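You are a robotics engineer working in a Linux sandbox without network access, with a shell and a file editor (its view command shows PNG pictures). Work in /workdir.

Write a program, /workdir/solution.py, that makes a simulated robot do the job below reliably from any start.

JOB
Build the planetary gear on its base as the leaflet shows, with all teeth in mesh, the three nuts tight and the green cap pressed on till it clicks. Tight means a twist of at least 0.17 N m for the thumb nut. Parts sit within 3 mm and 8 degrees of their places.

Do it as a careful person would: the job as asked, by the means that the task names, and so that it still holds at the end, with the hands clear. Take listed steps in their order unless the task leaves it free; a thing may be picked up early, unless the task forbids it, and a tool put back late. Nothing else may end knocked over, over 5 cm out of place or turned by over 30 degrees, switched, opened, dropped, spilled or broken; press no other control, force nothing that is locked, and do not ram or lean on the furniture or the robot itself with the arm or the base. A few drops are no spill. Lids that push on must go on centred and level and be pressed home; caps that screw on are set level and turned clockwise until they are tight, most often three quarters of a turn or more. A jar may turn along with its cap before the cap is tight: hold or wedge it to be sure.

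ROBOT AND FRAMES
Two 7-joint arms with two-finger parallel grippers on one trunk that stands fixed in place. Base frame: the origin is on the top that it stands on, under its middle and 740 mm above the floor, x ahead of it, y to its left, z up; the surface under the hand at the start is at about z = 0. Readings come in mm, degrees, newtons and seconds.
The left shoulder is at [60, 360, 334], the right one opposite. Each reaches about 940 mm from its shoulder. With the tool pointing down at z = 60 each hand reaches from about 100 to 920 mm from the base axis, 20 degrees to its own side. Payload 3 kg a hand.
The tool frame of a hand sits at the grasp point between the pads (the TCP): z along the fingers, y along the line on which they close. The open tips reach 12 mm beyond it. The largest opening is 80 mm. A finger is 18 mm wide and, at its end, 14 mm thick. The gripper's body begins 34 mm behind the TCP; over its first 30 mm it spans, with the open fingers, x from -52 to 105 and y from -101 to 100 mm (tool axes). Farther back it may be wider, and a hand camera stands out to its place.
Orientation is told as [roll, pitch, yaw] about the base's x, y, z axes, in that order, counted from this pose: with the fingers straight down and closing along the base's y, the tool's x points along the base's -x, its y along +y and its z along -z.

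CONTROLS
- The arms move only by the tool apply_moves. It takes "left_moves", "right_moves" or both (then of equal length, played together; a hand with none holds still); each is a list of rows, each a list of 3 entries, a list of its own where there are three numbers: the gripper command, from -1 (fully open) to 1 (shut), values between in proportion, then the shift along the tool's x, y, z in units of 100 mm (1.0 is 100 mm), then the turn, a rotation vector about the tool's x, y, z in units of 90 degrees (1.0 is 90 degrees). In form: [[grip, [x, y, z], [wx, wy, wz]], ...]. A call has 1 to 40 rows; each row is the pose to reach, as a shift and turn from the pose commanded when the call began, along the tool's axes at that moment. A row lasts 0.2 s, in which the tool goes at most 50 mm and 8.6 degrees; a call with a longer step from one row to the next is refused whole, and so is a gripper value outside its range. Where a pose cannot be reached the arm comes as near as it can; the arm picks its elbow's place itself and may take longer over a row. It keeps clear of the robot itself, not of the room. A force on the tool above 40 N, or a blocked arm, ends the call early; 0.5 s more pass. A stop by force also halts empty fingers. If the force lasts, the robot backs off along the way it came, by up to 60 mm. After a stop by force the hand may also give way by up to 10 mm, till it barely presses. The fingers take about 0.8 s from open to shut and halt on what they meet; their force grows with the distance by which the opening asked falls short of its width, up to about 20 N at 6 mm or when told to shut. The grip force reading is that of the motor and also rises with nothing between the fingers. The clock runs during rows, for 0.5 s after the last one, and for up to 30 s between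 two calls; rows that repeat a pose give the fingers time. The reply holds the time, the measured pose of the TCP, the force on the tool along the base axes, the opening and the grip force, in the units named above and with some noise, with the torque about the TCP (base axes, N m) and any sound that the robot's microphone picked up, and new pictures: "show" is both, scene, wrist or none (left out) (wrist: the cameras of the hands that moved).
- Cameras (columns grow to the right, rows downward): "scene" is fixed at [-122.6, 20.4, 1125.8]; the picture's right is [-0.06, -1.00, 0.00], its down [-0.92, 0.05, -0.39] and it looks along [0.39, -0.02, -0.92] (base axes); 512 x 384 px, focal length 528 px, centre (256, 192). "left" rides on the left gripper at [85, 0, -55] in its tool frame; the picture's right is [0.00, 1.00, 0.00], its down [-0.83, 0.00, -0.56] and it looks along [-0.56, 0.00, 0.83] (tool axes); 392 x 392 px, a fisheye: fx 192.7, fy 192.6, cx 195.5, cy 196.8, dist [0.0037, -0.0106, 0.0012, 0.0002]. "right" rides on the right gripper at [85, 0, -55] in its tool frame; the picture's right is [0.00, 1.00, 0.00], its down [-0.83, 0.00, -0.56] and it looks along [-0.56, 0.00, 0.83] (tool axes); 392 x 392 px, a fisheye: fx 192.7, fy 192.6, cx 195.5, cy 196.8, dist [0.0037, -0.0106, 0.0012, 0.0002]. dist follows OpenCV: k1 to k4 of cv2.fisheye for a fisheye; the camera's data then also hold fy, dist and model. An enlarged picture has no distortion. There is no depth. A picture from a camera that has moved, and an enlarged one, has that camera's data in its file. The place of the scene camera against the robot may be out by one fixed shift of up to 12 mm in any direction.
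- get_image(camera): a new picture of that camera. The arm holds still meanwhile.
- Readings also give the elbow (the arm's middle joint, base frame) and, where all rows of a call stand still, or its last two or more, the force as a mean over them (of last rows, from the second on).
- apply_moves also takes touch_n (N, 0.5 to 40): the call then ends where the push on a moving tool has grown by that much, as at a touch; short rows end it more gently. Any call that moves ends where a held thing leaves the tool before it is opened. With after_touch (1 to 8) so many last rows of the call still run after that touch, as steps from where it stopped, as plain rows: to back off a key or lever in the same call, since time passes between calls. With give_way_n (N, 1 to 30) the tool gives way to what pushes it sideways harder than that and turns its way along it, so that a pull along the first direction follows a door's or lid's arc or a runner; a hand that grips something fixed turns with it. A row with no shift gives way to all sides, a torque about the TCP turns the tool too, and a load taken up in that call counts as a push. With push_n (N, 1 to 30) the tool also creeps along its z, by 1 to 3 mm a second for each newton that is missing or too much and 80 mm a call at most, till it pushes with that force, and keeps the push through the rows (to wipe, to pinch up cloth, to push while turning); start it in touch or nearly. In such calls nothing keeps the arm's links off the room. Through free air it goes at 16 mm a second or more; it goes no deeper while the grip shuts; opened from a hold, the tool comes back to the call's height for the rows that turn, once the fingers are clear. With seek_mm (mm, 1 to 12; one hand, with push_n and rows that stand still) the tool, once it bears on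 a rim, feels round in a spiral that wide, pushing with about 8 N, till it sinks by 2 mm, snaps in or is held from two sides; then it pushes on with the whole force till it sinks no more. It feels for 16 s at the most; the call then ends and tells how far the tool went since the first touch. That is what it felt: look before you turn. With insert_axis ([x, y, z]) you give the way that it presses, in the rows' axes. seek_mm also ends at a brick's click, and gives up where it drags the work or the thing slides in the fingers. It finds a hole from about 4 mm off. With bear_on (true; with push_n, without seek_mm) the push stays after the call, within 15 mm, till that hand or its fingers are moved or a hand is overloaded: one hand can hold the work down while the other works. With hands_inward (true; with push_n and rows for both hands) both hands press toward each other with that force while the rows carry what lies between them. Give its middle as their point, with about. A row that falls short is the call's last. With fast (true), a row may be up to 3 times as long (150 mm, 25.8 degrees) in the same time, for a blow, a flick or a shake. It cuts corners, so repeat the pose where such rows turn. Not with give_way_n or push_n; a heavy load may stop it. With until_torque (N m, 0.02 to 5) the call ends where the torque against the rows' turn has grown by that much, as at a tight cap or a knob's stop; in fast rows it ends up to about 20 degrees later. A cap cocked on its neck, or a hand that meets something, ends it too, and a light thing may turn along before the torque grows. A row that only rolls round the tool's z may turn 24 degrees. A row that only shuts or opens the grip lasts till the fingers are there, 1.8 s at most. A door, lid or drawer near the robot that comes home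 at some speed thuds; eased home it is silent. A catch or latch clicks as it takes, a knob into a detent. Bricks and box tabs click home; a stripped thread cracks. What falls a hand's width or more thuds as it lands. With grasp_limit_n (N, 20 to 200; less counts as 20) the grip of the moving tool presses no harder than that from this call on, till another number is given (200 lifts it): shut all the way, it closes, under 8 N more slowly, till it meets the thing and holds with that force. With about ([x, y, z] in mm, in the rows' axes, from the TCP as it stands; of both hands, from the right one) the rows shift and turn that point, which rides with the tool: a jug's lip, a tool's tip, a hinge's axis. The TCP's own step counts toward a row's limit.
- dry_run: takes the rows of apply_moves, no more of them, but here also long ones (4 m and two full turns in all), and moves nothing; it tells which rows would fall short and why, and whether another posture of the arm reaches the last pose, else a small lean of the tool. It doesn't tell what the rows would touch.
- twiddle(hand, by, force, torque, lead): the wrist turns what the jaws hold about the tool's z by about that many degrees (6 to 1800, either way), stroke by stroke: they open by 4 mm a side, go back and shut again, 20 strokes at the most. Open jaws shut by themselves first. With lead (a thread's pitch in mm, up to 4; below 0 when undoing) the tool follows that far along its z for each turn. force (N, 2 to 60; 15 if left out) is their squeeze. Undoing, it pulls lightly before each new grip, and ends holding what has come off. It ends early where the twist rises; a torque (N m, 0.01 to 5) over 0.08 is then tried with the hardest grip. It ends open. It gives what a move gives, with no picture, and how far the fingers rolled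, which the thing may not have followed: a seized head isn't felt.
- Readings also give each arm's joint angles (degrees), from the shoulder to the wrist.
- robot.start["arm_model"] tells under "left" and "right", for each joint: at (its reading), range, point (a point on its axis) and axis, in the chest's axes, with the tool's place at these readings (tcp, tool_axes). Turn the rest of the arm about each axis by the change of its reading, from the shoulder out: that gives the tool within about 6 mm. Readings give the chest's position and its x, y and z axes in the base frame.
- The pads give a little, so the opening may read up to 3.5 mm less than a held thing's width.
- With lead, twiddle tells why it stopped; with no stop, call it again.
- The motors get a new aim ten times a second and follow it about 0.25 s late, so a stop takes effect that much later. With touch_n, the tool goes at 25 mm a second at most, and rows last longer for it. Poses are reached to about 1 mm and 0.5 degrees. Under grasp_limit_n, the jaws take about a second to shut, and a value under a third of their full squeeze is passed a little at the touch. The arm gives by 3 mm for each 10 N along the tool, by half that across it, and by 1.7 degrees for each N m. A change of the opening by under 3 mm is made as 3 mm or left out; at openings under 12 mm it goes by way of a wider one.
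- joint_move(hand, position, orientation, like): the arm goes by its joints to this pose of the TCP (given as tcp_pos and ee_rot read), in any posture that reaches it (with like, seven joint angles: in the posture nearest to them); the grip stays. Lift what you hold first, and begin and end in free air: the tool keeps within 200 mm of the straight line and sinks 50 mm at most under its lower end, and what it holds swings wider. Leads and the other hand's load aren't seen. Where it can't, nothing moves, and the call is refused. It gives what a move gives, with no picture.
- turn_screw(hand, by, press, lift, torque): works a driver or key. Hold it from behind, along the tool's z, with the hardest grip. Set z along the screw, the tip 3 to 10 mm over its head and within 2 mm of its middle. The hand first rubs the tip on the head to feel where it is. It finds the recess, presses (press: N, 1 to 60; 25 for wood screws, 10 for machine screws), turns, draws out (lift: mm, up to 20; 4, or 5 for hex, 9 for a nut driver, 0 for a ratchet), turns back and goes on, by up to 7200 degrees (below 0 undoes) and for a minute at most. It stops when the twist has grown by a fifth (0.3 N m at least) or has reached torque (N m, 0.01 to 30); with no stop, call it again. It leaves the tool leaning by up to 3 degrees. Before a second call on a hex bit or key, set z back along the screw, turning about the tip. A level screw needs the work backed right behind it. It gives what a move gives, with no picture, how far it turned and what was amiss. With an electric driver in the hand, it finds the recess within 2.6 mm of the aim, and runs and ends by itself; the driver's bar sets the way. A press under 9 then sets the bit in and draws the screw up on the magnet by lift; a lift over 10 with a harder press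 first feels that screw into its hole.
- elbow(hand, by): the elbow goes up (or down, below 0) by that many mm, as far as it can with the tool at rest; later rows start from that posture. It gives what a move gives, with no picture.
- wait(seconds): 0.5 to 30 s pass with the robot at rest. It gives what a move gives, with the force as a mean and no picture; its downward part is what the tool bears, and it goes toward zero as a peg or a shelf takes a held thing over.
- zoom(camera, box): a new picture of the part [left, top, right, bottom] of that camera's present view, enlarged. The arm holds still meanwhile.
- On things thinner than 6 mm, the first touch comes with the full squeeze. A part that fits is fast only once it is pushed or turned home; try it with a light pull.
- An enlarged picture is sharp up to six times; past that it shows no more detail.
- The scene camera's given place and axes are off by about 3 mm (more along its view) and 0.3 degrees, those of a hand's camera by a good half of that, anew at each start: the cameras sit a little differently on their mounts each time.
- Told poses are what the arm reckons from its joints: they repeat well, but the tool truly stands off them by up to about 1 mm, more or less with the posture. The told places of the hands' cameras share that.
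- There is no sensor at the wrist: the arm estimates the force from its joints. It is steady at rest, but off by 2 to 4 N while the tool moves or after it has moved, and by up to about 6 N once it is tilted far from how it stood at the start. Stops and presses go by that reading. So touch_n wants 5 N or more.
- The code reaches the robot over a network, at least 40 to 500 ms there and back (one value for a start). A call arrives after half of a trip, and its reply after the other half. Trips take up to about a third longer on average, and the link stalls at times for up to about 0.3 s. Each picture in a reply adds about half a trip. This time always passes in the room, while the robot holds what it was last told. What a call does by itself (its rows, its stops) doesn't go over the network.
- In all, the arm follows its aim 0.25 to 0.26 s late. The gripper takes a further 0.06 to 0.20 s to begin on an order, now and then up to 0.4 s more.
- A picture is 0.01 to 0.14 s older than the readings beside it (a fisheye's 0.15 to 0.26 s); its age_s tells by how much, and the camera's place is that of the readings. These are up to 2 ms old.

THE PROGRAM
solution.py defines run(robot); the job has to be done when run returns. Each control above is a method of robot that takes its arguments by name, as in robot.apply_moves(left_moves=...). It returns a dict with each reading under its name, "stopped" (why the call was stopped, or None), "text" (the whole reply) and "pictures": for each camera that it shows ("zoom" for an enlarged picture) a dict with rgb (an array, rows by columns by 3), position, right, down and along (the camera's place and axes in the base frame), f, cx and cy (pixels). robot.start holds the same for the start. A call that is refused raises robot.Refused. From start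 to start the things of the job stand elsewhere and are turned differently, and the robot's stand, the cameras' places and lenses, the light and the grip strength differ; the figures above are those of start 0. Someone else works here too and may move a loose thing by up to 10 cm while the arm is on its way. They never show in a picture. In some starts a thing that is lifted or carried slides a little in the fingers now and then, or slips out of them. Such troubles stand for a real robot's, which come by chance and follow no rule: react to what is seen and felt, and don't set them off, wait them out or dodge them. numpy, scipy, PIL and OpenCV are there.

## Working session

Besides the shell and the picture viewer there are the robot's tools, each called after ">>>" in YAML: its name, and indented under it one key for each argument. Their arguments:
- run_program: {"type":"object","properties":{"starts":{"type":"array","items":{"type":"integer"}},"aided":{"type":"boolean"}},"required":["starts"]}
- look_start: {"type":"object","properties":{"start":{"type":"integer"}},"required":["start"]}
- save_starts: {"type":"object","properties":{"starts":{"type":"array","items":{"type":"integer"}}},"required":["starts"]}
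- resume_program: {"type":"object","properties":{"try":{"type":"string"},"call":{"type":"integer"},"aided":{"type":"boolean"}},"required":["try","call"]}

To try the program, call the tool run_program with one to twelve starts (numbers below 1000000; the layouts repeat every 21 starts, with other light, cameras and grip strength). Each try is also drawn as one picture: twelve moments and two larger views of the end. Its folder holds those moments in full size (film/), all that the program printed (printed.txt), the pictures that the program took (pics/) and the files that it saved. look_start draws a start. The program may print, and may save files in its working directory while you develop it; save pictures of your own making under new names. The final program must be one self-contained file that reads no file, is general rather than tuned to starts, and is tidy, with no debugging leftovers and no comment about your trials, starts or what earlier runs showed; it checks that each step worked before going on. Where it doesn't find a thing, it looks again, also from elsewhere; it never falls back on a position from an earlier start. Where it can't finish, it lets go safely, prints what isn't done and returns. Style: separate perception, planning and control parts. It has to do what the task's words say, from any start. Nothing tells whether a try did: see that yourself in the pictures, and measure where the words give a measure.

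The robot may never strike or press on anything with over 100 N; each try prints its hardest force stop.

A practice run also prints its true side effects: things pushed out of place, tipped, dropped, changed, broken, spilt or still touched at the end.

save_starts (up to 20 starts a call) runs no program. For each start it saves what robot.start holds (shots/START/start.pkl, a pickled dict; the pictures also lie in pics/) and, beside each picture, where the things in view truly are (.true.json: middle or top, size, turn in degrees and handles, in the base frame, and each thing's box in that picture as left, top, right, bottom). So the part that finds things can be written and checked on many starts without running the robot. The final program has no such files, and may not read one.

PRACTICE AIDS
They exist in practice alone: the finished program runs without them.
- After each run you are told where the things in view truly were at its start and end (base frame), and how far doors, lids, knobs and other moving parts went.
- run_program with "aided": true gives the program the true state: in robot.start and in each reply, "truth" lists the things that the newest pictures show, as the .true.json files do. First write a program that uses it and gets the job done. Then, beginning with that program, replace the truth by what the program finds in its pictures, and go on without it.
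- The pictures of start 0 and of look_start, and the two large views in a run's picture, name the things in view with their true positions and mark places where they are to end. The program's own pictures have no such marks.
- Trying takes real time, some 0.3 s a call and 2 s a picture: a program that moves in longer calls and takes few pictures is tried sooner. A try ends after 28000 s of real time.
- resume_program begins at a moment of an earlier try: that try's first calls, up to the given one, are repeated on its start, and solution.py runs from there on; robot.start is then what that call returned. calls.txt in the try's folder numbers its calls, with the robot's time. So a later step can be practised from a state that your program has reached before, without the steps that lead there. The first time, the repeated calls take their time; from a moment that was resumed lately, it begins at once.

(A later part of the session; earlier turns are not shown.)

```bash
cd /workdir/dev; cat p6_job.py
```

```text
# =============================================================================
# The job
# =============================================================================

def overlook(x, y, z):
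    """A tool pose from which the hand's camera looks down at the table."""
    return Pose(rotation([0, 20, 0]) @ DOWN, [x, y, z])


class Job:
    SIGN = {"left": 1, "right": -1}
    SPARE_TRIES = 10    # for each step of the leaflet
    FIRMLY_HELD = ("bush", "ring", "carrier", "bridge", "wheel")    # these may feel for their way in
    NUDGES = ((0, 0, 0), (0, 0, 0), (-1.1, 0, 0), (1.1, 0, 0), (0, -1.1, 0), (0, 1.1, 0))
    TURNS = {"planet": (0, 5, -5), "sun": (0, 5, -5), "wheel": (0, 20, -20)}    # tried where edge meets edge
    SHORT = {"planet": 4.5, "sun": 4.5, "nut": 8.5, "cap": 3.3}    # how far above its seat a part counts as in
    NUT_PITCH, NUT_TORQUE = 1.0, 0.17
    NUT_RUN = 6.5 * 360    # a nut is down after six turns

    def __init__(self, robot):
        self.arms = {side: Arm(robot, side) for side in self.SIGN}
        self.table = Table([arm.reach.shoulder for arm in self.arms.values()])
        self.planner = Planner(self.table, {side: arm.reach for side, arm in self.arms.items()})
        self.steps = leaflet_steps()
        self.parked, self.doubts = set(), []
        self.tumbled = set()    # kinds of which a part has fallen or been knocked
        self.mirages = []       # the last few finds that a closer look did not bear out
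        self.stand = None       # the base's pose as last seen from above
        self.held = None        # (arm, part, grip, the part's pose in the tool's frame)

    # --- getting about ---

    def go(self, arm, goal):
        """Takes the hand, with what it holds, to the goal on a safe route."""
        boxes, load = hand_boxes(max(arm.opening, 40 * (1 - arm.grip))), None
        if self.held and self.held[0] is arm:
            _, load, _, in_tool = self.held
            load.pose = arm.aim @ in_tool
            boxes = np.vstack([boxes, load_box(load, arm.aim)])
        self.parked.discard(arm.side)
        arm.travel(arm.reach.route(arm.aim, goal, boxes, surface_of(self.table.things(but=load)), bool(load)), rest=1)

    def rise(self, arm, height):
        if arm.aim.p[2] < height - 5:
            self.go(arm, arm.aim.raised(height - arm.aim.p[2]))

    def park(self, arm):
        if arm.side not in self.parked:
            self.rise(arm, 200)
            self.go(arm, arm.reach.join([400, 45 * self.SIGN[arm.side], 300, 0, 0, 0, 0]))
            if arm.twist() > 15:
                arm.untwist()
            self.parked.add(arm.side)

    def use(self, side):
        """The arm on that side, with the other one out of its way."""
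        for arm in self.arms.values():
            if arm.side != side:
                self.park(arm)
        return self.arms[side]

    def arm_for(self, place):
        """The arm that has the place best within reach."""
        def awkwardness(arm):
            distance, heading = arm.reach.split(Pose(DOWN, place))[:2]
            return abs(distance - 430) + 10 * max(0.0, -self.SIGN[arm.side] * heading - 55) + 60 * (arm.side in self.parked)

        return self.use(min(self.arms.values(), key=awkwardness).side)

    # --- looking for things ---

    def overheads(self):
        """Yields the pictures of the table so far: first one from each hand, then more from other places."""
        pictures = []
        for arm in sorted(self.arms.values(), key=lambda arm: self.SIGN[arm.side] * arm.aim.p[1]):
            arm.grip = -1.0
            self.rise(arm, 200 if self.table.leaflet else 330)
            self.go(arm, overlook(430, 300 * self.SIGN[arm.side], 330))
        pictures += [Overhead(arm.look(), self.table.columns) for arm in self.arms.values()]
        yield pictures
        middle = self.table.base.pose.p[1] if self.table.base else 0.0
        for (x, aside, z), side in itertools.product(((430, 120, 210), (450, 420, 220), (380, 60, 260)), self.SIGN):
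            arm = self.use(side)
            self.go(arm, overlook(x, middle + self.SIGN[side] * aside, z))
            pictures.append(Overhead(arm.look(), self.table.columns))
            yield pictures

    def survey(self):
        """Finds the base, the leaflet and all loose parts; looks from more places while some are missing."""
        def finds(strictness):
            return find_parts(pictures, table.base, table.things(but=table.base), table.missing(), self.mirages, strictness)

        table, earlier = self.table, self.table.loose
        for pictures in self.overheads():
            table.base = table.base or find_base(pictures)
            table.leaflet = table.leaflet or find_leaflet(pictures)
            if table.base and table.leaflet:
                table.loose, table.felt = [part for part in earlier if part.astray], []
                for part in finds(strictness=1.0):
                    same = [old for old in earlier if old.kind == part.kind and norm(old.pose.p - part.pose.p) < 12]
                    part.doubtful = same[0].doubtful if same else part.kind in self.tumbled
                    table.loose.append(part)
                if not any(table.missing().values()):
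                    return
        if not (table.base and table.leaflet):
            raise Trouble("the base or the leaflet is not to be seen")
        for part in [Part(kind, table.base.pose) for kind in self.tumbled if table.missing()[kind]]:
            if self.hunt(part, 100.0):
                table.loose.append(part)
        for part in finds(strictness=0.5):
            part.doubtful = True
            table.loose.append(part)
        self.mirages = [mirage for mirage in self.mirages if not table.missing()[mirage.kind]]

    def two_views(self, part, span):
        """Pictures, from two sides, of all that lies within span of the part."""
        arm, views, taken = self.arm_for(part.middle), [], []
        region = spread(np.array([part.middle, part.middle + min(span, 50) * UPRIGHT]), span + part.shape.radius + 10)
        for _, pose in self.planner.viewpoints(arm.side, arm.camera.mount, part.middle):
            if len(taken) < 2 and all(pose.apart(other)[1] >= 80 for other in taken) and arm.reaches([pose]):
                self.go(arm, pose)
                arm.open_to(80.0)
                taken.append(pose)
                views.append(arm.look(region))
        return views

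    def hunt(self, part, span):
        """Finds out where and how a part lies that may have tumbled; returns whether it was found."""
        for reach, least in ((span, 0.35), (6.0, 0.55)):
            views = self.two_views(part, reach)
            if not views or locate_fallen(views, part, self.table.near(part.middle, but=part), reach) < least:
                return False
        part.doubtful = False
        return True

    def sight(self, arm, plan):
        """Takes a close look at an upright loose part, from as nearly straight above it as there is room for."""
        part, points = plan.part, surface_of(self.table.things() + self.table.columns)
        hover = self.hover(plan)
        for shift in (85, 65, 45, 25) if plan.grip.lean == 0 else ():
            pose = hover.shifted(-shift * hover.R[:, 0]).raised(15)
            if arm.reach.strain(pose) < 8 and clearance(pose, hand_boxes(80), points) > 18 and arm.reaches([pose]):
                hover = pose
                break
        self.go(arm, hover)
        expected = part.pose
        if locate_loose(arm.look(spread(part.surface, 14)), part, self.table.near(part.pose.p, but=part)) < 0.65:
            part.pose, part.doubtful = expected, True
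            raise Trouble(f"the {part.kind} does not lie as it did")

    def inspect(self, arm):
        """Looks at the whole gear from above; returns the supports of its parts."""
        table = self.table
        poses = [Pose(about_z(yaw) @ DOWN, table.base.pose.p + polar(45, yaw) + 150 * UPRIGHT) for yaw in range(0, 360, 10)]
        poses.sort(key=lambda pose: arm.reach.strain(pose) + abs(arm.reach.split(pose) - arm.reach.split(arm.aim))[3] / 60)
        self.go(arm, next((pose for pose in poses[:18:3] if arm.reaches([pose])), poses[0]))
        support = self.follow_gear(arm.look(spread(table.base.pose.p + 35 * UPRIGHT, 88)))
        self.stand = table.base.pose.raised(BASE_FEET - table.base.pose.p[2])
        return support

    def confirm_base(self):
        table = self.table
        if self.inspect(self.arm_for(table.base.pose.p))[table.base] < 0.4:
            table.base = self.stand = None
            raise Trouble("the base is not where it seemed to be")

    def follow_gear(self, view):
        """Brings what is known of the gear up to date with the picture; returns the supports of its parts."""
        table = self.table
        table.level(self.stand)
        around = [part for part in table.near(table.base.pose.p) if part in table.loose]
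        support = locate_gear(view, table.base, table.built.values(), around, 2.5 if self.stand else 7.0)
        table.level()
        return support

    def carried(self):
        """The held part, at the place to which the hand has taken it."""
        arm, part, _, in_tool = self.held
        part.pose = arm.tool @ in_tool
        return part

    # --- taking and putting down ---

    @staticmethod
    def hover(plan):
        return plan.grasp.shifted(-(85 if plan.part.shape.radius > 60 else 50) * plan.grasp.R[:, 2])

    def choose(self, slots, parts, sides, near=None):
        """The easiest plan that the arm can really follow: straight into the gear, or else by way of the table."""
        for find in (self.planner.direct, self.planner.relays, self.planner.rightings):
            plans, refused = find(slots, parts, sides), []
            if near:
                plans.sort(key=lambda plan: plan.cost + near.apart(plan.grasp)[1] / 15)
            for plan in plans:
                if len(refused) == 14:
                    break
                if any(pose.apart(bad)[0] < 20 and pose.apart(bad)[1] < 7 and side == plan.side
                       for side, bad in refused for pose in (plan.grasp, plan.release)):
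                    continue
                arm = self.use(plan.side)
                if not arm.reaches([self.hover(plan), plan.grasp, plan.grasp.raised(40)]):
                    refused.append((plan.side, plan.grasp))
                elif not arm.reaches([self.hover(plan), plan.release.raised(60), plan.release]):
                    refused.append((plan.side, plan.release))
                else:
                    return plan
        return None

    def fetch(self, slots):
        """Picks up a part for one of the slots, first of all one that has fallen; returns the plan for it."""
        kind = slots[0].kind
        parts = [part for part in self.table.loose if part.kind == kind]
        for part in parts:
            supposed = Part(kind, part.pose)
            if part.doubtful and not self.hunt(part, 25.0):
                self.table.loose.remove(part)
                self.mirages = self.mirages[-2:] + [supposed]
                raise Trouble(f"a {kind} is not where it was")
        for arm in self.arms.values():
            if arm.twist() > 45:
                self.park(arm)
        for _ in range(4):
            plan = parts and self.choose(slots, [part for part in parts if part.astray] or parts, self.arms)
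            if not plan:
                raise Trouble(f"no {kind} is within reach")
            arm = self.use(plan.side)
            if plan.part.upright:
                arm.grip = 1 - self.planner.opening_for(plan) / 40
                self.sight(arm, plan)
                plan = self.choose(slots, [plan.part], [arm.side], near=arm.aim)
            if plan:
                self.grasp(arm, plan)
                return plan
        raise Trouble(f"there is no room to grip a {kind}")

    def upset(self, part):
        """Notes that the part may have tumbled."""
        part.doubtful = True
        self.tumbled.add(part.kind)

    def grasp(self, arm, plan):
        part, grip = plan.part, plan.grip
        arm.grip = 1 - self.planner.opening_for(plan) / 40
        above = plan.grasp.shifted(-(part.shape.height + (8 if part.upright else 22)) * plan.grasp.R[:, 2])
        self.go(arm, above.shifted(-10 * above.R[:, 2]))
        arm.glide(above)
        if arm.feel(plan.grasp, 5.0) and arm.tool.apart(plan.grasp)[0] > 1.5:
            self.upset(part)
            raise Trouble(f"the fingers met something above the {part.kind}")
        arm.shut()
        if not arm.holds(grip.width):
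            part.doubtful = True
            if not arm.empty():
                self.upset(part)
            raise Trouble(f"the fingers missed the {part.kind}")
        in_tool = arm.tool.inverse() @ part.pose
        self.held = (arm, part, grip, in_tool.shifted([0, grip.pose.inverse().p[1] - in_tool.p[1], 0]))

    def check_hold(self):
        arm, part, grip, _ = self.held
        if not arm.holds(grip.width):
            raise Trouble(f"the {part.kind} slipped in the fingers")

    def let_go(self, rise):
        arm, _, grip, _ = self.held
        arm.open_to(min(80.0, max(grip.width, arm.opening) + NARROW_ROOM))
        self.held = None
        arm.travel([[arm.aim.shifted(-rise * arm.aim.R[:, 2])]], 16.0)

    def set_down(self, goal):
        """Puts the held part down on the table."""
        arm, part, grip, in_tool = self.held
        release = goal @ in_tool.inverse()
        self.go(arm, release.raised(30))
        if not arm.feel(release.raised(3.0), 4.0, 6.0):
            arm.feel(release.raised(-1.0), 1.2, 6.0)
        if arm.empty():
            raise Trouble(f"the {part.kind} slipped out of the fingers")
        if arm.tool.p[2] > release.p[2] + 7 and not self.table.felt:
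            self.table.felt.append(Part("wheel", Pose.upright(goal.p * [1, 1, 0])))
            raise Trouble(f"something lies where the {part.kind} was to be put down")
        part.pose = Pose.upright(goal.p * [1, 1, 0], goal.yaw)
        if goal.tilt > 5 or arm.tool.p[2] > release.p[2] + 4 or not arm.holds(grip.width):
            part.pose = goal
            self.upset(part)
        self.let_go(45.0)

    def put_away(self):
        """Sets what the fingers still hold down on a free spot, and takes the hands up.
        Returns the part that has fallen out of them, if one has."""
        fallen = None
        if self.held:
            arm, part, grip, in_tool = self.held
            part.pose = arm.lately @ in_tool
            arm.shut()
            if arm.empty():
                fallen, self.held = part, None
                part.pose = Pose.upright(part.middle * [1, 1, 0])
                self.upset(part)
            else:
                layings = self.planner.layings(arm.side, part, in_tool, grip.opening(NARROW_ROOM),
                                               self.planner.free_spots(part))
                goal = next((pose for _, pose in layings[:40:3] if arm.reaches([pose @ in_tool.inverse()])), None)
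                if not goal:
                    raise Trouble(f"there is no room to put the {part.kind} down")
                self.set_down(goal)
        for arm in self.arms.values():
            if arm.grip == 1.0 and not arm.empty():
                arm.open_to(min(80.0, arm.opening + NARROW_ROOM))
            self.rise(arm, 200)
        return fallen

    # --- building in ---

    @staticmethod
    def turned_like(plan, goal):
        """The goal, turned to the like position that the plan has chosen."""
        turn = plan.goal.yaw - goal.yaw
        return goal.turned(turn - wrap(turn, PERIOD.get(plan.slot.kind, 1e-9)))

    def line_up(self, plan):
        """Looks at the held part over its slot; returns the part's goal, and its pose in the tool."""
        arm, part, grip, in_tool = self.held
        self.table.level(self.stand)
        goal = self.turned_like(plan, self.table.goal(plan.slot))
        over = (goal @ in_tool.inverse()).raised(plan.slot.entry + (12 if part.shape.radius > 60 else 16))
        if norm((over.p - arm.aim.p)[:2]) > 6:
            self.go(arm, over.raised(5))
        arm.glide(over)
        self.check_hold()
        view = arm.look(np.vstack([spread(self.carried().surface, 7), spread(goal.p, 32)]))
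        support, slid = locate_held(view, part, arm.tool)
        if support < 0.4:
            raise Trouble(f"the {part.kind} sits askew in the fingers")
        self.follow_gear(view)
        goal, seen = self.turned_like(plan, self.table.goal(plan.slot)), arm.tool.inverse() @ part.pose
        if slid:
            self.held = (arm, part, grip, seen)
            seat, points = goal.raised(2.0) @ seen.inverse(), self.planner.obstacles(goal.p, but=part)
            if part.pose.tilt > 10 or clearance(seat, hand_boxes(grip.opening(NARROW_ROOM)), points, 4.0) < 1.0:
                raise Trouble(f"the {part.kind} has slid too far in the fingers")
        return goal, seen

    def lower(self, arm, seat, entry, seek=False):
        """Lowers the tool toward the pose in which the held part is seated; returns how far short of it it stopped."""
        arm.glide(seat.raised(entry + 2), 2.0)
        depth = min(entry, 5.0)
        if arm.feel(seat.raised(entry - depth), 1.0, 5.0):
            if seek and arm.tool.p[2] > seat.p[2] + max(entry - 3.5, 2.6):
                arm.seek(2.5, 4.0)
        elif entry > depth:
            arm.feel(seat.raised(0.5), 4.0)
        self.check_hold()
        return arm.tool.p[2] - seat.p[2]

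    def insert(self, plan):
        """Seats the held part in its slot (a nut: on the thread; the cap: in the bore). Returns its pose in the tool.
        A planet goes onto its pin first, and then draws the carrier along to where it meshes with the ring."""
        arm, slot, on_pin = self.arms[plan.side], plan.slot, TOOTH_HEIGHT + 2
        for attempt, nudge in enumerate(self.NUDGES):
            goal, seen = self.line_up(plan)
            goal, entry = goal.shifted(arm.aim.R @ nudge), slot.entry
            arm.glide(goal.raised(entry + 6) @ seen.inverse())
            if slot.ring:
                if self.lower(arm, goal.raised(on_pin) @ seen.inverse(), entry - on_pin) > 1.3:
                    continue
                goal, entry = self.turned_like(plan, self.table.meshed(slot, 0.8 if attempt else 0.3)), TOOTH_HEIGHT
            for turn in self.TURNS.get(slot.kind, (0,)):
                short = self.lower(arm, goal.turned(turn) @ seen.inverse(), entry, attempt and slot.kind in self.FIRMLY_HELD)
                if short < self.SHORT.get(slot.kind, 2.6):
                    return seen
                arm.glide(arm.aim.raised(2.5))
        raise Trouble(f"the {slot.name} does not go into its place")

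    def square_up(self, arm, slot, seen):
        """Takes up the gears' play: moves a seated sun or carrier to the axis, and turns a carrier as in the leaflet."""
        seated = arm.tool @ seen
        turn = wrap((self.table.base.pose @ slot.pose).yaw - seated.yaw, PERIOD["carrier"]) * (slot.kind == "carrier")
        shift = (self.table.axis() - seated.p) * [1, 1, 0] * bool(slot.on)
        if abs(turn) > 1.5 or norm(shift) > 0.6:
            arm.glide(arm.tool.turned(turn, seated.p).shifted(shift), 3.0)

    def screw(self, arm, angle, floor):
        """Turns the nut between the fingers clockwise, with a new grip whenever the wrist runs out of room.
        The tool follows the nut down as far as floor, and slows down near the end."""
        for _ in range(14):
            stroke, arm.grip = max(0.0, min(angle, arm.roll_room()[1])), 1.0
            brisk = np.clip(angle - 250, 0, stroke)
            if not any(arm.roll(share, pace) for share, pace in ((brisk, 22.0), (stroke - brisk, 8.0)) if share > 1):
                angle -= stroke
            self.check_hold()
            arm.grip = 1 - self.held[2].opening(NARROW_ROOM) / 40
            sink = min(self.NUT_PITCH * stroke / 360, arm.aim.p[2] - floor)
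            arm.roll(max(arm.roll_room()[0], -angle - 80), sink=sink)
            if angle < 1:
                return

    def tighten(self, arm, slot, seen):
        """Screws the held nut down till the fingers slide on it; checks its height, and the twist that it resists."""
        table, angle = self.table, self.NUT_RUN
        floor = (table.goal(slot) @ seen.inverse()).p[2] + 0.5
        bridge = next(part for part in table.built.values() if part.kind == "bridge")
        for _ in range(3):
            self.screw(arm, angle, floor)
            arm.grip = 1.0
            resists = arm.roll(70.0, 5.0, until_torque=self.NUT_TORQUE)
            self.check_hold()
            nut, view = self.carried(), arm.look(spread(table.goal(slot).p, 30))
            self.follow_gear(view)
            gap = height_of_nut(view, nut, bridge)
            if resists and gap < 2.0:
                return
            angle = 360 * max(gap, 1.0) / self.NUT_PITCH
        self.doubts.append(f"{slot.name} is not screwed down" if gap >= 2.0 else f"{slot.name} may not be tight")

    def press_home(self, arm, cap):
        """Presses on the cap with the shut fingers until it clicks."""
        self.doubts.append("the cap was not heard to click")
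        arm.grip, yaw = 1.0, Pose(arm.aim.R @ DOWN, arm.aim.p).yaw
        above = Pose(about_z(yaw) @ DOWN, cap.pose.p).raised(cap.shape.height + TIP + 10)
        arm.glide(above.raised(12))
        for _ in range(3):
            arm.glide(above)
            arm.feel(above.raised(-15), 2.0, 6.0)
            arm.press(29.0)
            if "snap" in arm.heard or "click" in arm.heard:
                self.doubts.pop()
                return

    def verify(self, arm, slot):
        """Looks at the part that was just built in; if it lies amiss, it counts as loose again."""
        table, part = self.table, self.table.built[slot]
        if self.inspect(arm)[part] < 0.5:
            seated = part.pose
            if self.hunt(part, 25.0) and (norm(part.pose.p - seated.p) > 3.5 or part.pose.tilt > 7):
                table.loose.append(table.built.pop(slot))
                raise Trouble(f"the {slot.name} is not in its place")
            part.pose = seated

    def fill(self, slots):
        """Fills one of the slots, or brings a part for them within reach."""
        plan = self.fetch(slots)
        if not plan.slot:
            self.set_down(plan.goal)
            return
        arm, part, slot = self.arms[plan.side], plan.part, plan.slot
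        arm.heard = ""
        seen = self.insert(plan)
        if slot.kind in ("carrier", "sun"):
            self.square_up(arm, slot, seen)
        if slot.kind == "nut":
            self.tighten(arm, slot, seen)
        seated = arm.tool @ seen
        part.pose = Pose.upright([*seated.p[:2], self.table.goal(slot).p[2]], seated.yaw)
        self.table.loose.remove(part)
        self.table.built[slot] = part
        self.let_go(28.0)
        if slot.kind == "cap":
            self.press_home(arm, part)
        elif slot.kind != "nut":
            self.verify(arm, slot)

    # --- the whole ---

    def recover(self):
        """Frees the hands, and finds what has fallen out of them, or else looks at everything anew."""
        fallen = self.put_away()
        if fallen and self.hunt(fallen, 70.0):
            return
        if fallen:
            self.table.loose.remove(fallen)
        self.survey()

    def work_through(self, step):
        """Fills the slots of one step of the leaflet, starting afresh after each trouble."""
        trouble = None
        for _ in range(2 * len(step) + self.SPARE_TRIES):
            try:
                if trouble or not self.table.base:
                    self.recover()
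                trouble = None
                if not self.stand:
                    self.confirm_base()
                self.fill([slot for slot in step if slot not in self.table.built])
            except Trouble as new:
                trouble = new
                print(f"Trouble: {trouble}.")
            if all(slot in self.table.built for slot in step):
                return
        raise trouble or Trouble(f"no {step[0].kind} could be brought to the gear")

    def withdraw(self):
        for action in [self.put_away] * 2 + [partial(self.park, arm) for arm in self.arms.values()]:
            try:
                action()
            except Trouble as trouble:
                print(f"Trouble while withdrawing: {trouble}.")


def run(robot):
    job = Job(robot)
    try:
        for step in job.steps:
            job.work_through(step)
    except Trouble as trouble:
        missing = [slot.name for step in job.steps for slot in step if slot not in job.table.built]
        job.doubts.append(f"stopped because {trouble}; not built in: {', '.join(missing)}")
    job.withdraw()
    print("Not done: " + "; ".join(job.doubts) + "." if job.doubts else "The gear is built.")
```

```bash
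cd /workdir/dev; cat p5_arm.py; cat p0_head.py; cat /tmp/t_p.py; cat env.py
```

```text
# =============================================================================
# Control
# =============================================================================

class Trouble(Exception):
    """A step did not go as planned."""


def tool_pose(reply, side):
    turn = Rotation.from_euler("xyz", reply[f"{side}_ee_rot"], degrees=True).as_matrix()
    return Pose(turn @ DOWN, reply[f"{side}_tcp_pos"])


def camera_pose(picture):
    axes = np.array([picture["right"], picture["down"], picture["along"]]).T
    return Pose(Rotation.from_matrix(axes).as_matrix(), picture["position"])


def eased(strides, ramp):
    """Shares of a way that is so many full strides long; the first and last ramp strides are shorter."""
    count = math.ceil(strides) + ramp
    lengths = np.minimum(1.0, np.minimum(np.arange(1, count + 1), np.arange(count, 0, -1)) / (ramp + 1))
    return np.cumsum(lengths) / lengths.sum()


def paced(waypoints, step, turn):
    """Poses along the waypoints, at most step (mm) and turn (degrees) apart, that start and end gently."""
    efforts = [max(np.divide(a.apart(b), (step, turn))) for a, b in zip(waypoints, waypoints[1:])]
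    marks = np.r_[0.0, np.cumsum(efforts)]
    if marks[-1] < 0.01:
        return []
    places = np.interp(eased(marks[-1], 2 if step > 8 else 0) * marks[-1], marks, np.arange(len(marks)))
    index = np.minimum(places.astype(int), len(efforts) - 1)
    return [waypoints[i].toward(waypoints[i + 1], place - i) for i, place in zip(index, places)]


class Camera:
    """A hand's camera. Its place on the hand is calibrated on the open finger pads."""

    def __init__(self, robot, side):
        self.robot, self.side = robot, side
        self.sample = robot.start["pictures"][side]
        told = tool_pose(robot.start, side).inverse() @ camera_pose(self.sample)
        pads = Body(PadOutline(), Pose.upright(np.zeros(3)))
        view = View(self.sample, told)
        search(view, [pads], [], grid(0.7, *5.0 * np.eye(3)), [np.eye(3)], 0.4)
        refine([view], [Freedom([pads], [3, 3, 3, 0, 0, 0], pads.pose)], reaches=(1.0, 0.8, 0.6, 0.6))
        self.mount = told.shifted(-pads.pose.p)

    def view(self, tool, opening, picture=None):
        return View(picture or self.sample, tool @ self.mount, [finger_body(tool, opening)])

    def look(self, tool, opening, points=None):
        """A picture with the tool at that pose, enlarged around the points if given."""
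        box = None if points is None else self.box_around(tool, points)
        if box is None:
            picture = self.robot.get_image(camera=self.side)["pictures"][self.side]
        else:
            picture = self.robot.zoom(camera=self.side, box=box)["pictures"]["zoom"]
        return self.view(tool, opening, picture)

    def box_around(self, tool, points):
        """The part of the fisheye picture whose enlargement shows the points; None if they fill too much of it."""
        view = View(self.sample, tool @ self.mount)
        local = view.pose.inverse().apply(points)
        slopes = local[:, :2] / np.maximum(local[:, 2:], 1.0)
        middle, half = (slopes.min(0) + slopes.max(0)) / 2, max(np.ptp(slopes, axis=0).max() / 2, 0.2)
        if half > 0.85:
            return None
        corners = middle + half * np.array([[-1, -1], [1, -1], [-1, 1], [1, 1]])
        (a, b, c, d) = view.project(view.pose.apply(np.c_[corners, np.ones(4)]))
        box = [max(a[0], c[0]), max(a[1], b[1]), min(b[0], d[0]), min(c[1], d[1])]
        return [int(edge) for edge in np.clip(np.round(box), 0, view.rgb.shape[0])]


class Arm:
    """An arm with its gripper. aim is the pose last commanded, tool the pose last measured,
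    and lately the pose of a moment before that."""

    def __init__(self, robot, side):
        self.robot, self.side = robot, side
        self.camera = Camera(robot, side)
        self.model = robot.start["arm_model"][side]
        self.reach = Reach(np.array(robot.start["chest position"]) + self.model["point"][0])
        self.grip, self.heard = -1.0, ""
        self.read(robot.start)
        self.aim = self.lately = self.tool

    def read(self, reply):
        self.tool, self.opening = tool_pose(reply, self.side), reply[f"{self.side}_opening"]
        self.joints = reply[f"{self.side}_joint angles"]
        self.heard += str(reply.get("heard", ""))
        return reply["stopped"]

    def rows(self, poses):
        rows, turn = [], np.zeros(3)
        for step in (self.aim.inverse() @ pose for pose in poses):
            short = Rotation.from_matrix(step.R).as_rotvec(degrees=True)
            turn = min(short, short - 360 * short / max(norm(short), 1e-9), key=lambda way: norm(way - turn))
            rows.append([self.grip, (step.p / 100).tolist(), (turn / 90).tolist()])
        return {f"{self.side}_moves": rows}

    def play(self, poses, most=160, **options):
        """Goes through the poses, turning by at most so many degrees a call; returns why it was stopped, or None."""
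        while poses:
            count = next((n for n, pose in enumerate(poses) if n == 40 or self.aim.apart(pose)[1] > most), len(poses))
            try:
                stopped = self.read(self.robot.apply_moves(**self.rows(poses[:count]), **options))
            except self.robot.Refused as refusal:
                raise Trouble(f"a move was refused: {refusal}") from None
            passed = [self.aim] * 3 + poses[:count]
            reached = max(2, np.argmin([norm(pose.p - self.tool.p) for pose in passed]))
            self.lately = passed[reached - 2].toward(passed[reached - 1], 0.5)
            self.aim, poses = poses[count - 1], poses[count:]
            if stopped or self.aim.apart(self.tool)[0] > 8:
                self.aim = self.tool
                return stopped or "fell short"
        return None

    def travel(self, legs, step=44.0, turn=7.8, rest=0):
        """Goes along the legs through free air, and then rests for that many rows."""
        poses, start = [], self.aim
        for leg in legs:
            poses += paced([start] + leg, step, turn)
            start = leg[-1]
        stopped = self.play(poses + [start] * rest)
        if stopped:
            raise Trouble(f"the {self.side} arm was stopped: {stopped}")

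    def glide(self, goal, step=6.0):
        """A short, slow move through free air; the next move makes up for a part of its error."""
        self.travel([[goal]], step, 3.0)
        self.aim = self.aim.toward(self.tool, 0.4)

    def feel(self, goal, step, force=8.0):
        """Moves toward the goal until the tool meets something; returns whether it did."""
        start, way = self.aim, goal.p - self.aim.p
        if not self.play(paced([start, goal], step, 2.0), touch_n=force):
            return False
        self.aim = start.toward(goal, (self.tool.p - start.p) @ way / (way @ way))
        return True

    def seek(self, width, force):
        """Feels round in a spiral for the way in."""
        self.play([self.aim] * 2, push_n=force, seek_mm=width)
        self.aim = self.tool

    def press(self, force):
        """Pushes along the tool with that force, and comes away again."""
        self.play([self.aim] * 15, push_n=force)
        self.play(paced([self.aim, self.aim.shifted(-30 * self.aim.R[:, 2])], 10.0, 1.0))
        self.aim = self.tool

    def reaches(self, poses):
        """Whether the arm could go through the poses."""
        way = [self.reach.join(terms) for start, goal in zip([self.aim] + poses, poses)
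               for terms in self.reach.between(start, goal, 120, 40)[1:]]
        return "fall short" not in self.robot.dry_run(**self.rows(way))["text"]

    def open_to(self, opening):
        self.grip = 1 - opening / 40
        self.play([self.aim])

    def shut(self):
        self.grip = 1.0
        self.play([self.aim, self.aim])

    def holds(self, width):
        return width - 4.5 < self.opening < width + 2.5

    def empty(self):
        return self.opening < 2.5

    def look(self, points=None):
        return self.camera.look(self.tool, self.opening, points)

    def twist(self):
        """How far the upper arm has turned away from the plain posture, in which the elbow is up."""
        return abs(self.joints[2])

    def untwist(self):
        """Takes the joints back to the plain posture; the tool, which must be in free air, ends where it is."""
        shoulder = self.reach.split(self.aim)[1] * self.model["axis"][0][2]
        orientation = Rotation.from_matrix(self.aim.R @ DOWN).as_euler("xyz", degrees=True)
        try:
            stopped = self.read(self.robot.joint_move(hand=self.side, position=self.aim.p.tolist(),
                                                      orientation=orientation.tolist(),
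                                                      like=[float(shoulder), -20, 0, 145, 0, 55, 0]))
        except self.robot.Refused:
            return
        if stopped or self.aim.apart(self.tool)[0] > 3:
            self.aim = self.tool

    def roll_room(self):
        """How far the wrist can roll the tool back (below 0) and on about its z."""
        sense = np.sign(np.dot(self.model["axis"][6], self.model["tool_axes"][2]))
        return np.sort(sense * (np.array(self.model["range"][6]) - self.joints[6])) + [14, -14]

    def roll(self, angle, pace=22.0, sink=0.0, **options):
        """Sets the fingers, sinks, and rolls about the tool's z by pace degrees a row; returns why it was stopped."""
        start = self.aim.shifted(sink * self.aim.R[:, 2])
        angles = np.r_[0.0, angle * eased(abs(angle) / pace, 2)]
        return self.play([self.aim] + [start @ Pose.upright(np.zeros(3), angle) for angle in angles], 360, **options)
"""Builds the two-stage planetary gear of the leaflet with two arms.

Parts: geometry (models of the parts and of the hand), perception (finding the
parts and fitting their models to the hand cameras' pictures), planning (where
each part belongs, how to hold it), control (moving the arms), and the job.
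Lengths are in mm, angles in degrees, forces in N.
"""
import copy
import itertools
import math
from functools import cached_property, partial

import cv2
import numpy as np
from scipy.spatial.transform import Rotation

exec(open('/workdir/dev/env.py').read())
def show(ps):
    for p in ps[:4]: print('   ',p.side,f'cost {p.cost:.1f} lean {p.grip.lean} aside {p.grip.aside} w {p.grip.width} tilt {p.part.pose.tilt:.0f}>{p.goal.tilt:.0f}',p.grasp.p,P.reaches[p.side].split(p.grasp)[:4].round(),p.release.p,P.reaches[p.side].split(p.release)[:4].round(),'low',p.goal.apply(p.part.shape.surface)[:,2].min().round(1),P.opening_for(p))
for f,slot,kind in (('020_start215/S0612','nut b','nut'),('020_start226/S0785','cap','cap'),('020_start229/S0279','sun 1','sun'),('020_start229/S0309','sun 1','sun'),('020_start229/S0416','sun 1','sun')):
    T,P,names,steps=load_state(f'/workdir/runs/{f}.pkl'); parts=[p for p in T.loose if p.kind==kind]; parts=[p for p in parts if p.astray] or parts
    print(f)
    for find in (P.direct,P.relays,P.rightings):
        t=time.time(); ps=find([names[slot]],parts,SH); print(' ',find.__name__,len(ps),round(time.time()-t,1)); show(ps)
import os,pickle,glob,time,sys
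for f in sorted(glob.glob('/workdir/dev/p[0-9]*.py')): exec(compile(open(f).read(),f,'exec'))
from PIL import Image
def sheet(ims,cols,name='m1'):
    h=max(i.shape[0] for i in ims); w=max(i.shape[1] for i in ims)
    rows=-(-len(ims)//cols); S=np.zeros((rows*h,cols*w,3),np.uint8)
    for k,i in enumerate(ims): S[k//cols*h:k//cols*h+i.shape[0],k%cols*w:k%cols*w+i.shape[1]]=i if i.ndim==3 else i[...,None]
    Image.fromarray(S).save(f'/workdir/pics/{name}.png')
def campose(p):
    M=np.array([p['right'],p['down'],p['along']]).T; u,_,v=np.linalg.svd(M); return Pose(u@v,p['position'])
def overlay(v,items,k=2,gamma=.7):
    im=cv2.resize((255*(v.rgb/255.)**gamma).astype(np.uint8),None,fx=k,fy=k,interpolation=cv2.INTER_CUBIC)
    for px,col in items:
        for x,y in px: cv2.circle(im,(int(((x+.5)*k-.5)*8),int(((y+.5)*k-.5)*8)),6,col,-1,cv2.LINE_AA,3)
    return im
def draw(v,bodies,others=(),k=1,cols=((0,255,0),(255,0,255),(0,255,255))):
    return overlay(v,[(v.project(b.pose.apply(visible_edges(v,b,list(bodies)+list(others))[0])),cols[i%len(cols)]) for i,b in enumerate(bodies)],k)
np.set_printoptions(precision=2,suppress=True,linewidth=150)
SH={'left':np.array([60,360,334.]),'right':np.array([60,-360,334.])}
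def load_state(path):
    d=pickle.load(open(path,'rb')); T=Table(SH.values()); steps=leaflet_steps()
    T.base=Part('base',Pose(*d['base'])); T.leaflet=Body(LEAFLET,Pose(*d['leaflet'])); T.loose=[Part(k,Pose(*p)) for k,p in d['loose']]
    names={s.name:s for st in steps for s in st}
    T.built={names[n]:Part(names[n].kind,Pose(*p)) for n,p in d['built'].items()}
    return T,Planner(T,{k:Reach(v) for k,v in SH.items()}),names,steps
```

```bash
cd /workdir/dev; cat p3_find.py
```

```text
# =============================================================================
# Perception: finding things on the table
# =============================================================================

PAINT = {    # hue from, hue to, least saturation, relative to the grey of the table
    "ring": (195, 250, 0.22), "bridge": (10, 30, 0.55), "planet": (31, 58, 0.42), "sun": (-18, 11, 0.42),
    "cap": (95, 175, 0.28), "nut": (33, 58, 0.4), "bush": (12, 34, 0.3)}
SEARCH_ORDER = ("ring", "bridge", "wheel", "planet", "sun", "cap", "nut", "bush", "carrier")
LEAST_SCORE = {"planet": 0.78, "wheel": 0.52, "carrier": 0.3}
TABLE_HALF_WIDTH, BASE_ASIDE = 595.0, 250.0


def level_grid(span, step):
    return grid(step, [span, 0, 0], [0, span, 0])


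class Colours:
    """A picture's hue, saturation and value, relative to the grey of those pixels that are marked as plain."""

    def __init__(self, rgb, plain):
        smooth = cv2.GaussianBlur(rgb.astype(np.float32), (0, 0), 0.8)
        grey = np.median(smooth[plain], axis=0) + 1e-3
        self.hue, self.saturation, self.value = cv2.split(cv2.cvtColor(smooth / grey, cv2.COLOR_RGB2HSV))

    def painted(self, kind):
        """Where the picture has the kind's colour; the leaflet is white, the wheel lighter than the table around it."""
        if kind == "wheel":
            around = cv2.medianBlur(np.clip(100 * self.value, 90, 130).astype(np.uint8), 91) / 100
            return (self.value > 1.3 * around) & (self.saturation < 0.25)
        if kind not in PAINT:
            return (self.value > 1.35) & (self.saturation < 0.25)
        first, last, least = PAINT[kind]
        return ((self.hue - first) % 360 < last - first) & (self.saturation > least) & (self.value > 0.4)


class Overhead(View):
    """A hand camera's picture, redrawn as if the camera looked straight down at the table."""

    CELL = 2.0

    def __init__(self, view, blockers):
        eye = view.pose.p
        reach = 1.35 * eye[2]
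        xs = np.arange(max(60, eye[0] - reach), min(700, eye[0] + reach), self.CELL)
        ys = np.arange(eye[1] - reach, eye[1] + reach, self.CELL)
        self.floor = np.stack(np.broadcast_arrays(xs[:, None], ys, 0.0), -1)
        pixels = view.project(self.floor).astype(np.float32)
        picture = {"rgb": cv2.remap(view.rgb, pixels[..., 0], pixels[..., 1], cv2.INTER_CUBIC),
                   "f": eye[2] / self.CELL, "cx": (eye[1] - ys[0]) / self.CELL + 0.5,
                   "cy": (eye[0] - xs[0]) / self.CELL + 0.5}
        super().__init__(picture, Pose([[0, 1, 0], [1, 0, 0], [0, 0, -1]], eye))
        self.valid = view.shows(pixels)
        self.slant = np.linalg.norm(self.floor - eye, axis=-1) / eye[2]
        for body in blockers + view.blockers:
            self.leave_out(body)
        self.painted = Colours(self.rgb, self.valid & (self.slant < 1.3)).painted

    def leave_out(self, body, margin=3):
        """Marks what a known body covers, and margin (cells) around it, as not to be searched."""
        hidden = body.hides(self.floor.reshape(-1, 3), self.pose.p).reshape(self.valid.shape)
        self.valid &= cv2.dilate(hidden.astype(np.uint8), np.ones((2 * margin + 1,) * 2, np.uint8)) == 0

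    def away_from(self, parts):
        """Which cells lie outside the reach of all the parts."""
        outside = [np.linalg.norm(self.floor - part.pose.p, axis=-1) > part.shape.radius + 5 for part in parts]
        return np.all(outside, axis=0)

    def by_colour(self, kind, region):
        """The patch of the kind's colour, in the region, that is most like its footprint: (score, part)."""
        shape = SHAPES[kind]
        span = np.arange(-math.ceil(shape.radius / self.CELL) - 5, math.ceil(shape.radius / self.CELL) + 6)
        xy = np.stack(np.meshgrid(span, span), -1) * self.CELL * (1 - shape.height / self.pose.p[2])
        share = np.mean([shape.covers(xy @ about_z(angle)[:2, :2]) for angle in range(0, 120, 7)], axis=0)
        painted = self.painted(kind).astype(np.float32)
        match = (cv2.filter2D(painted * self.valid, -1, share / (share ** 2).sum())
                 - cv2.filter2D(painted, -1, (share == 0) / (share == 0).sum())) / self.slant ** 0.5
        cell = np.unravel_index((match * region).argmax(), match.shape)
        middle = self.floor[cell] + (self.pose.p - self.floor[cell]) * 0.7 * shape.height / self.pose.p[2]
        return float(match[cell]), Part(kind, Pose.upright(middle * [1, 1, 0]))

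    def by_outline(self, kind, turns, region):
        """The place in the region where the kind's edges fall best on the picture's: (score, part)."""
        places = self.floor[::2, ::2][(self.valid & (self.slant < 1.45) & region)[::2, ::2]]
        if not len(places):
            return 0.0, None
        part = Part(kind, Pose.upright(places[np.linalg.norm(places - self.pose.p, axis=1).argmin()]))
        search(self, [part], [], places - part.pose.p, turns, 2.5, points=160, everywhere=True)
        return self.settle(part, 4.0, turns_about(UPRIGHT, 6, 2)), part

    def settle(self, part, span, turns):
        return search(self, [part], [], level_grid(span, 1.0), turns, 0.0, everywhere=True)


def find_base(overheads):
    """The base, which stands where both hands reach it: of each picture's find, the one that all bear out best."""
    best = (0.0, None)
    for top in overheads:
        _, base = top.by_outline("base", turns_about(UPRIGHT, 12, 3), np.abs(top.floor[..., 1]) < BASE_ASIDE)
        scores = [other.settle(copy.copy(base), 4.0, [np.eye(3)]) for other in overheads if base]
        if max(scores, default=0.0) > 0.28 and sum(scores) > best[0]:
            best = (sum(scores), Part("base", base.pose.raised(BASE_FEET)))
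    return best[1]


def find_leaflet(overheads):
    """The leaflet's white board: bright just inside its foot and sides, and not just outside."""
    foot = [(0, y, 0) for y in range(-200, 201, 20)]
    sides = [(x, y, 0) for x in range(10, 130, 15) for y in (-211, 211)]
    inward = np.array([(6, 0, 0)] * len(foot) + [(0, -6 * np.sign(y), 0) for _, y, _ in sides])
    border = np.array(foot + sides)
    places = np.array(list(itertools.product(np.arange(400, 640, 4.0), np.arange(-360, 360, 5.0), [0.0])))
    best = (0.0, None)
    for yaw in np.arange(-15, 15.1, 1.5):
        pose = Pose.upright(np.zeros(3), yaw) @ LEAFLET_LEAN
        scores = np.zeros(len(places))
        for top, sign in itertools.product(overheads, (1, -1)):
            pixels = top.project(places[:, None] + pose.apply(border + sign * inward))
            scores += sign * sample(np.pad((top.painted("leaflet") & top.valid)[1:-1, 1:-1], 1), pixels).mean(1)
        if scores.max() > best[0]:
            best = (scores.max(), Body(LEAFLET, pose.shifted(places[scores.argmax()])))
    return best[1] if best[0] > 0.3 else None


def find_parts(overheads, base, known, wanted, mirages, strictness=1.0):
    """Up to wanted[kind] parts of each kind that lie around the base, other than the known bodies
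    and the mirages: finds that a closer look did not bear out."""
    parts, overheads = [], [copy.copy(top) for top in overheads]
    for top in overheads:
        top.valid = top.valid & (np.abs(top.floor[..., 1] - base.pose.p[1]) < TABLE_HALF_WIDTH)
        for body in known:
            top.leave_out(body, 4)
    for kind in SEARCH_ORDER:
        turns = turns_about(UPRIGHT, PERIOD.get(kind, 0) / 2, 5)
        regions = [top.away_from([mirage for mirage in mirages if mirage.kind == kind]) for top in overheads]
        if kind == "carrier":
            for top in overheads:
                top.leave_out(base, 1)
        for _ in range(wanted[kind]):
            sightings = [(*(top.by_outline(kind, turns[::2], region) if kind == "carrier" else top.by_colour(kind, region)),
                          top) for top, region in zip(overheads, regions)]
            score, part, top = max(sightings, key=lambda found: found[0])
            if score < strictness * LEAST_SCORE.get(kind, 0.45):
                break
            if kind != "carrier":
                top.settle(part, 10.0 if kind == "bridge" else 4.0, turns)
                if base.shape.covers(base.pose.inverse().apply(part.pose.p)[:2]):
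                    part.pose = part.pose.shifted((top.pose.p - part.pose.p) * (BASE_FEET + PLATE_TOP) / top.pose.p[2])
            parts.append(part)
            for top in overheads:
                top.leave_out(part)
    return parts


# =============================================================================
# Perception: close looks
# =============================================================================

SUN_HEXAGON = Shape(SHAPES["sun"].prisms[-1:], 0.8)


def tell_hexagon(view, sun, others):
    """A sun's teeth repeat twice as often as the flats of its hexagon: picks the turn that fits those."""
    top = Body(SUN_HEXAGON, sun.pose)
    search(view, [top], others, level_grid(0.3, 0.3), [np.eye(3), rotation(30 * sun.pose.R[:, 2])], 0.0)
    sun.pose = Pose(top.pose.R, sun.pose.p)


def tell_facets(view, wheel):
    """Turns the wheel's model so that one of the 18 faint ridges on its rim lies on its x axis."""
    angles = np.radians(np.arange(0, 360, 2.0))
    outward = np.c_[np.cos(angles), np.sin(angles), 0 * angles] @ wheel.pose.R.T
    rim = wheel.pose.raised(wheel.shape.height - 0.5).p + wheel.shape.radius * outward
    pixels, normals = view.trace(rim, np.cross(UPRIGHT, outward))
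    gain = ((view.project(rim + outward) - pixels) * normals).sum(1)
    offsets, strength = edge_offsets(view, pixels, normals, 0.6 * view.scale(wheel.pose.p))
    usable = (((view.pose.p - rim) * outward).sum(1) < 0) & (strength > view.faint)
    wave = (np.clip(offsets / gain, -0.4, 0.4) * np.exp(18j * angles))[usable].sum()
    wheel.pose = wheel.pose.turned(np.angle(wave, deg=True) / 18)


def locate_loose(view, part, others):
    """Fits a part that lies flat, near where it is thought to be. Returns its support, 0 to 1."""
    turns = {"planet": (15, 3), "sun": (15, 3), "carrier": (15, 3), "ring": (8, 1), "bridge": (8, 1)}
    search(view, [part], others, level_grid(12.0, 1.0), turns_about(UPRIGHT, *turns.get(part.kind, (0, 1))), 0.6)
    turn = 3.0 if part.kind in turns else 0.0
    height = part.pose.p[2]
    support = refine([view], [Freedom([part], [2, 2, 0.5, 0.1, 0.1, turn], part.pose)], others)[part]
    part.pose = Pose.upright([*part.pose.p[:2], height], part.pose.yaw)
    if part.kind == "sun":
        tell_hexagon(view, part, others)
    if part.kind == "wheel":
        tell_facets(view, part)
    return support


def locate_gear(view, base, built, others, doubt=2.5):
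    """Fits the base with what is built on it; doubt (mm) tells how far off it may be. Returns the supports."""
    bodies = [base] + list(built)
    search(view, bodies, others, level_grid(doubt, 0.7), turns_about(UPRIGHT, 2.0 * (doubt > 4), 1.0), 0.4)
    whole = Freedom(bodies, [1.5, 1.5, 0.2, 0.06, 0.06, 0.6], base.pose.raised(40))
    each = [Freedom([part], play_of(part.kind), part.pose) for part in built]
    return refine([view], [whole] + each, others)


def play_of(kind):
    """How far a part in the gear may have shifted and turned since it was last seen."""
    turn = {"ring": 0.2, "bridge": 0.2, "carrier": 1.0, "planet": 2.0, "sun": 2.0}.get(kind, 0.0)
    return [0.3, 0.3, 0.1, 0.1, 0.1, turn]


def height_of_nut(view, nut, bridge):
    """How far the nut, which is on one of the posts, stands above the bridge."""
    seats = [bridge.pose.apply(polar(POST_CIRCLE, angle) + bridge.shape.height * UPRIGHT) for angle in (0, 120, 240)]
    seat = min(seats, key=lambda seat: norm(seat - nut.pose.p))
    nut.pose = Pose.upright(seat)
    search(view, [nut], [], grid(0.3, 9 * UPRIGHT, 1.5 * view.pose.R[:, 0]), [np.eye(3)], 0.3)
    return nut.pose.p[2] - seat[2]


def locate_held(view, part, tool):
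    """Fits the part in the fingers. Returns its support, and whether it has slid or swung in them."""
    expected = part.pose
    twist = {"planet": 9, "sun": 3, "carrier": 4, "ring": 3, "bridge": 2}.get(part.kind, 0)
    twists = turns_about(UPRIGHT, twist, max(twist / 3, 0.1))
    sag = 1.0 if part.shape.radius > 40 else 0.15
    along, across, down = tool.R.T

    search(view, [part], [], grid(0.5, 1.5 * down, 0.5 * across), twists, 0.3)
    firm = refine([view], [Freedom([part], [0.4, 0.3, 0.7, sag, sag, twist], tool)])[part]
    still, part.pose = part.pose, expected
    swings = [swing @ turn for swing in turns_about(across, 18, 3) for turn in twists[::3]]
    search(view, [part], [], grid(1.0, 10 * along, 8 * down, 1.0 * across), swings, 0.6)
    free = refine([view], [Freedom([part], [3.0, 0.5, 3.0, 1.5, 3.0, twist], tool)])[part]

    far = part.pose.apart(expected)[0] > 3.0 or part.pose.tilt - still.tilt > 2.5
    if free > firm + (0.04 if far else 0.12):
        return free, True
    part.pose = still
    return firm, False


# =============================================================================
# Perception: parts that have fallen
# =============================================================================

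STEEPEST = {"bush": 90, "carrier": 50, "ring": 40, "bridge": 40}    # others may lie on their heads


class Ground:
    """The height of the upright bodies around a place; thin pins and posts are left out."""

    CELL = 1.5

    def __init__(self, bodies, centre, reach):
        span = np.arange(-reach, reach, self.CELL)
        places = np.stack([*np.meshgrid(span + centre[0], span + centre[1]), np.zeros((len(span),) * 2)], -1)
        heights = np.zeros(places.shape[:2], np.float32)
        for body in bodies:
            for prism in body.shape.prisms if body.pose.tilt < 1.0 else ():
                covered = prism.covers(body.pose.inverse().apply(places)[..., :2])
                heights[covered] = np.maximum(heights[covered], body.pose.p[2] + prism.z1)
        self.corner, self.heights = places[0, 0, :2], cv2.erode(heights, np.ones((5, 5), np.uint8))

    def rest(self, points, places):
        """For each place, the shift that takes the points there and lets them lie on the ground."""
        under = sample(self.heights, (places[:, None, :2] + points[:, :2] - self.corner) / self.CELL)
        return np.c_[places[:, :2], (under - points[:, 2]).max(1)]

    def gap(self, body):
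        return -self.rest(body.pose.apply(body.shape.rims[0]), np.zeros((1, 3)))[0, 2]


def attitudes(kind, step):
    """Rotations, about step degrees apart, that cover the ways in which a part of the kind may lie."""
    period = {"planet": 30, "sun": 30, "wheel": 1}.get(kind, PERIOD.get(kind, 1))
    for tilt in np.arange(0, STEEPEST.get(kind, 180) + 1, step):
        headings = np.linspace(0, 360, max(1, round(360 * math.sin(math.radians(tilt)) / step)), endpoint=False)
        for heading, yaw in itertools.product(headings, np.arange(0, period, step)):
            yield rotation(polar(tilt, heading)) @ about_z(yaw)


class Clues:
    """The edges and the paint in a picture that may be a fallen part's; what the other bodies explain counts less."""

    def __init__(self, view, part, others, slack):
        self.view, scale = view, view.scale(part.middle)
        explained = np.zeros((view.BINS, *view.valid.shape), np.float32)
        lookalikes = np.zeros(view.valid.shape, np.float32)
        for body in others:
            points, tangents = visible_edges(view, body, others)
            pixels, normals = view.trace(body.pose.apply(points), tangents @ body.pose.R.T)
            columns, rows = np.clip(np.round(pixels), 0, len(lookalikes) - 1).astype(int).T
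            for turn in (-1, 0, 1):
                explained[(view.bins(normals) + turn) % view.BINS, rows, columns] = 1
            if {part.kind, getattr(body, "kind", "")} <= {"planet", "nut"} and len(pixels):
                cv2.fillConvexPoly(lookalikes, cv2.convexHull(np.c_[columns, rows].astype(np.int32)), 1)
        self.edges = view.edge_maps(slack * scale, [1 - 0.7 * widened(layer, 1.3 * scale) for layer in explained])
        dullness = view.rgb.min(-1) / (view.rgb.max(-1) + 1.0)
        painted = Colours(view.rgb, dullness >= np.percentile(dullness, 75)).painted(part.kind)
        self.paint = (painted if part.kind in PAINT else view.valid) * (1 - 0.5 * lookalikes)

    def scores(self, body, shifts):
        """How well the body would fit after each of the shifts."""
        view = self.view
        points, tangents = (thinned(rows, 100) for rows in visible_edges(view, body, everywhere=True))
        directions = view.bins(view.trace(body.pose.apply(points), tangents @ body.pose.R.T)[1])
        pixels = view.project(shifts[:, None] + body.pose.apply(np.vstack([points, body.shape.core])))
        on_edges = sample(self.edges, pixels[:, :len(points)], directions).sum(1) / max(len(points), 40)
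        return on_edges * (0.5 + sample(self.paint, pixels[:, len(points):]).mean(1))

    def colour(self, part):
        return sample(self.paint, self.view.project(part.pose.apply(part.shape.core))).mean()


def resting_poses(clues, part, ground, places):
    """For each attitude, the likeliest pose at which the part rests with its middle over one of the places."""
    rims = thinned(part.shape.rims[0], 100)
    for attitude in attitudes(part.kind, 15 if part.shape.radius < 30 else 10):
        lying = Pose(attitude, -attitude @ (part.shape.height / 2 * UPRIGHT))
        shifts = ground.rest(lying.apply(rims), places)
        body = Body(part.shape, lying.shifted(shifts.mean(0)))
        scores = sum(picture.scores(body, shifts - shifts.mean(0)) for picture in clues)
        yield scores.max(), lying.shifted(shifts[scores.argmax()])


def locate_fallen(views, part, others, span):
    """Fits a part that may lie anyhow, on anything, within span of where it is thought to be. Returns its support."""
    ground = Ground(others, part.middle, span + part.shape.radius + 30)
    step = 1.2 + math.sqrt(span * part.shape.radius) / 25
    places = part.middle + np.array([shift for shift in level_grid(span, step) if norm(shift) <= span])
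    clues = [Clues(view, part, others, step / 2 + part.shape.radius / 30) for view in views]
    fits = []
    for _, part.pose in sorted(resting_poses(clues, part, ground, places), key=lambda found: -found[0])[:24]:
        free = Freedom([part], [3, 3, 2, 8, 8, 8], Pose.upright(part.middle))
        support = refine(views, [free], others, (3.0, 2.5, 2.0, 1.6, 1.2, 0.9, 0.7, 0.5, 0.5))[part]
        support *= min(1.0, 0.45 + max(picture.colour(part) for picture in clues))
        shown = sum(len(visible_edges(view, part, others)[0]) for view in views)
        unlikely = np.interp(ground.gap(part), [-8.0, -1.5, 1.0, 6.0], [0.45, 0.0, 0.0, 0.15])
        fits.append(((support - 0.35 - unlikely) * shown ** 0.5, support, part.pose))
    _, support, part.pose = max(fits, key=lambda fit: fit[0])
    if part.pose.tilt < min(8.0, 120 / part.shape.radius):
        part.pose = Pose.upright(part.middle - part.shape.height / 2 * UPRIGHT, part.pose.yaw)
        if abs(ground.gap(part)) < 2.5:
            part.pose = part.pose.raised(-ground.gap(part))
    if part.kind == "sun":
        tell_hexagon(views[0], part, others)
    twins = [other for other in others if getattr(other, "kind", "") == part.kind]
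    return 0.0 if any(norm(twin.middle - part.middle) < 8 for twin in twins) else support
```

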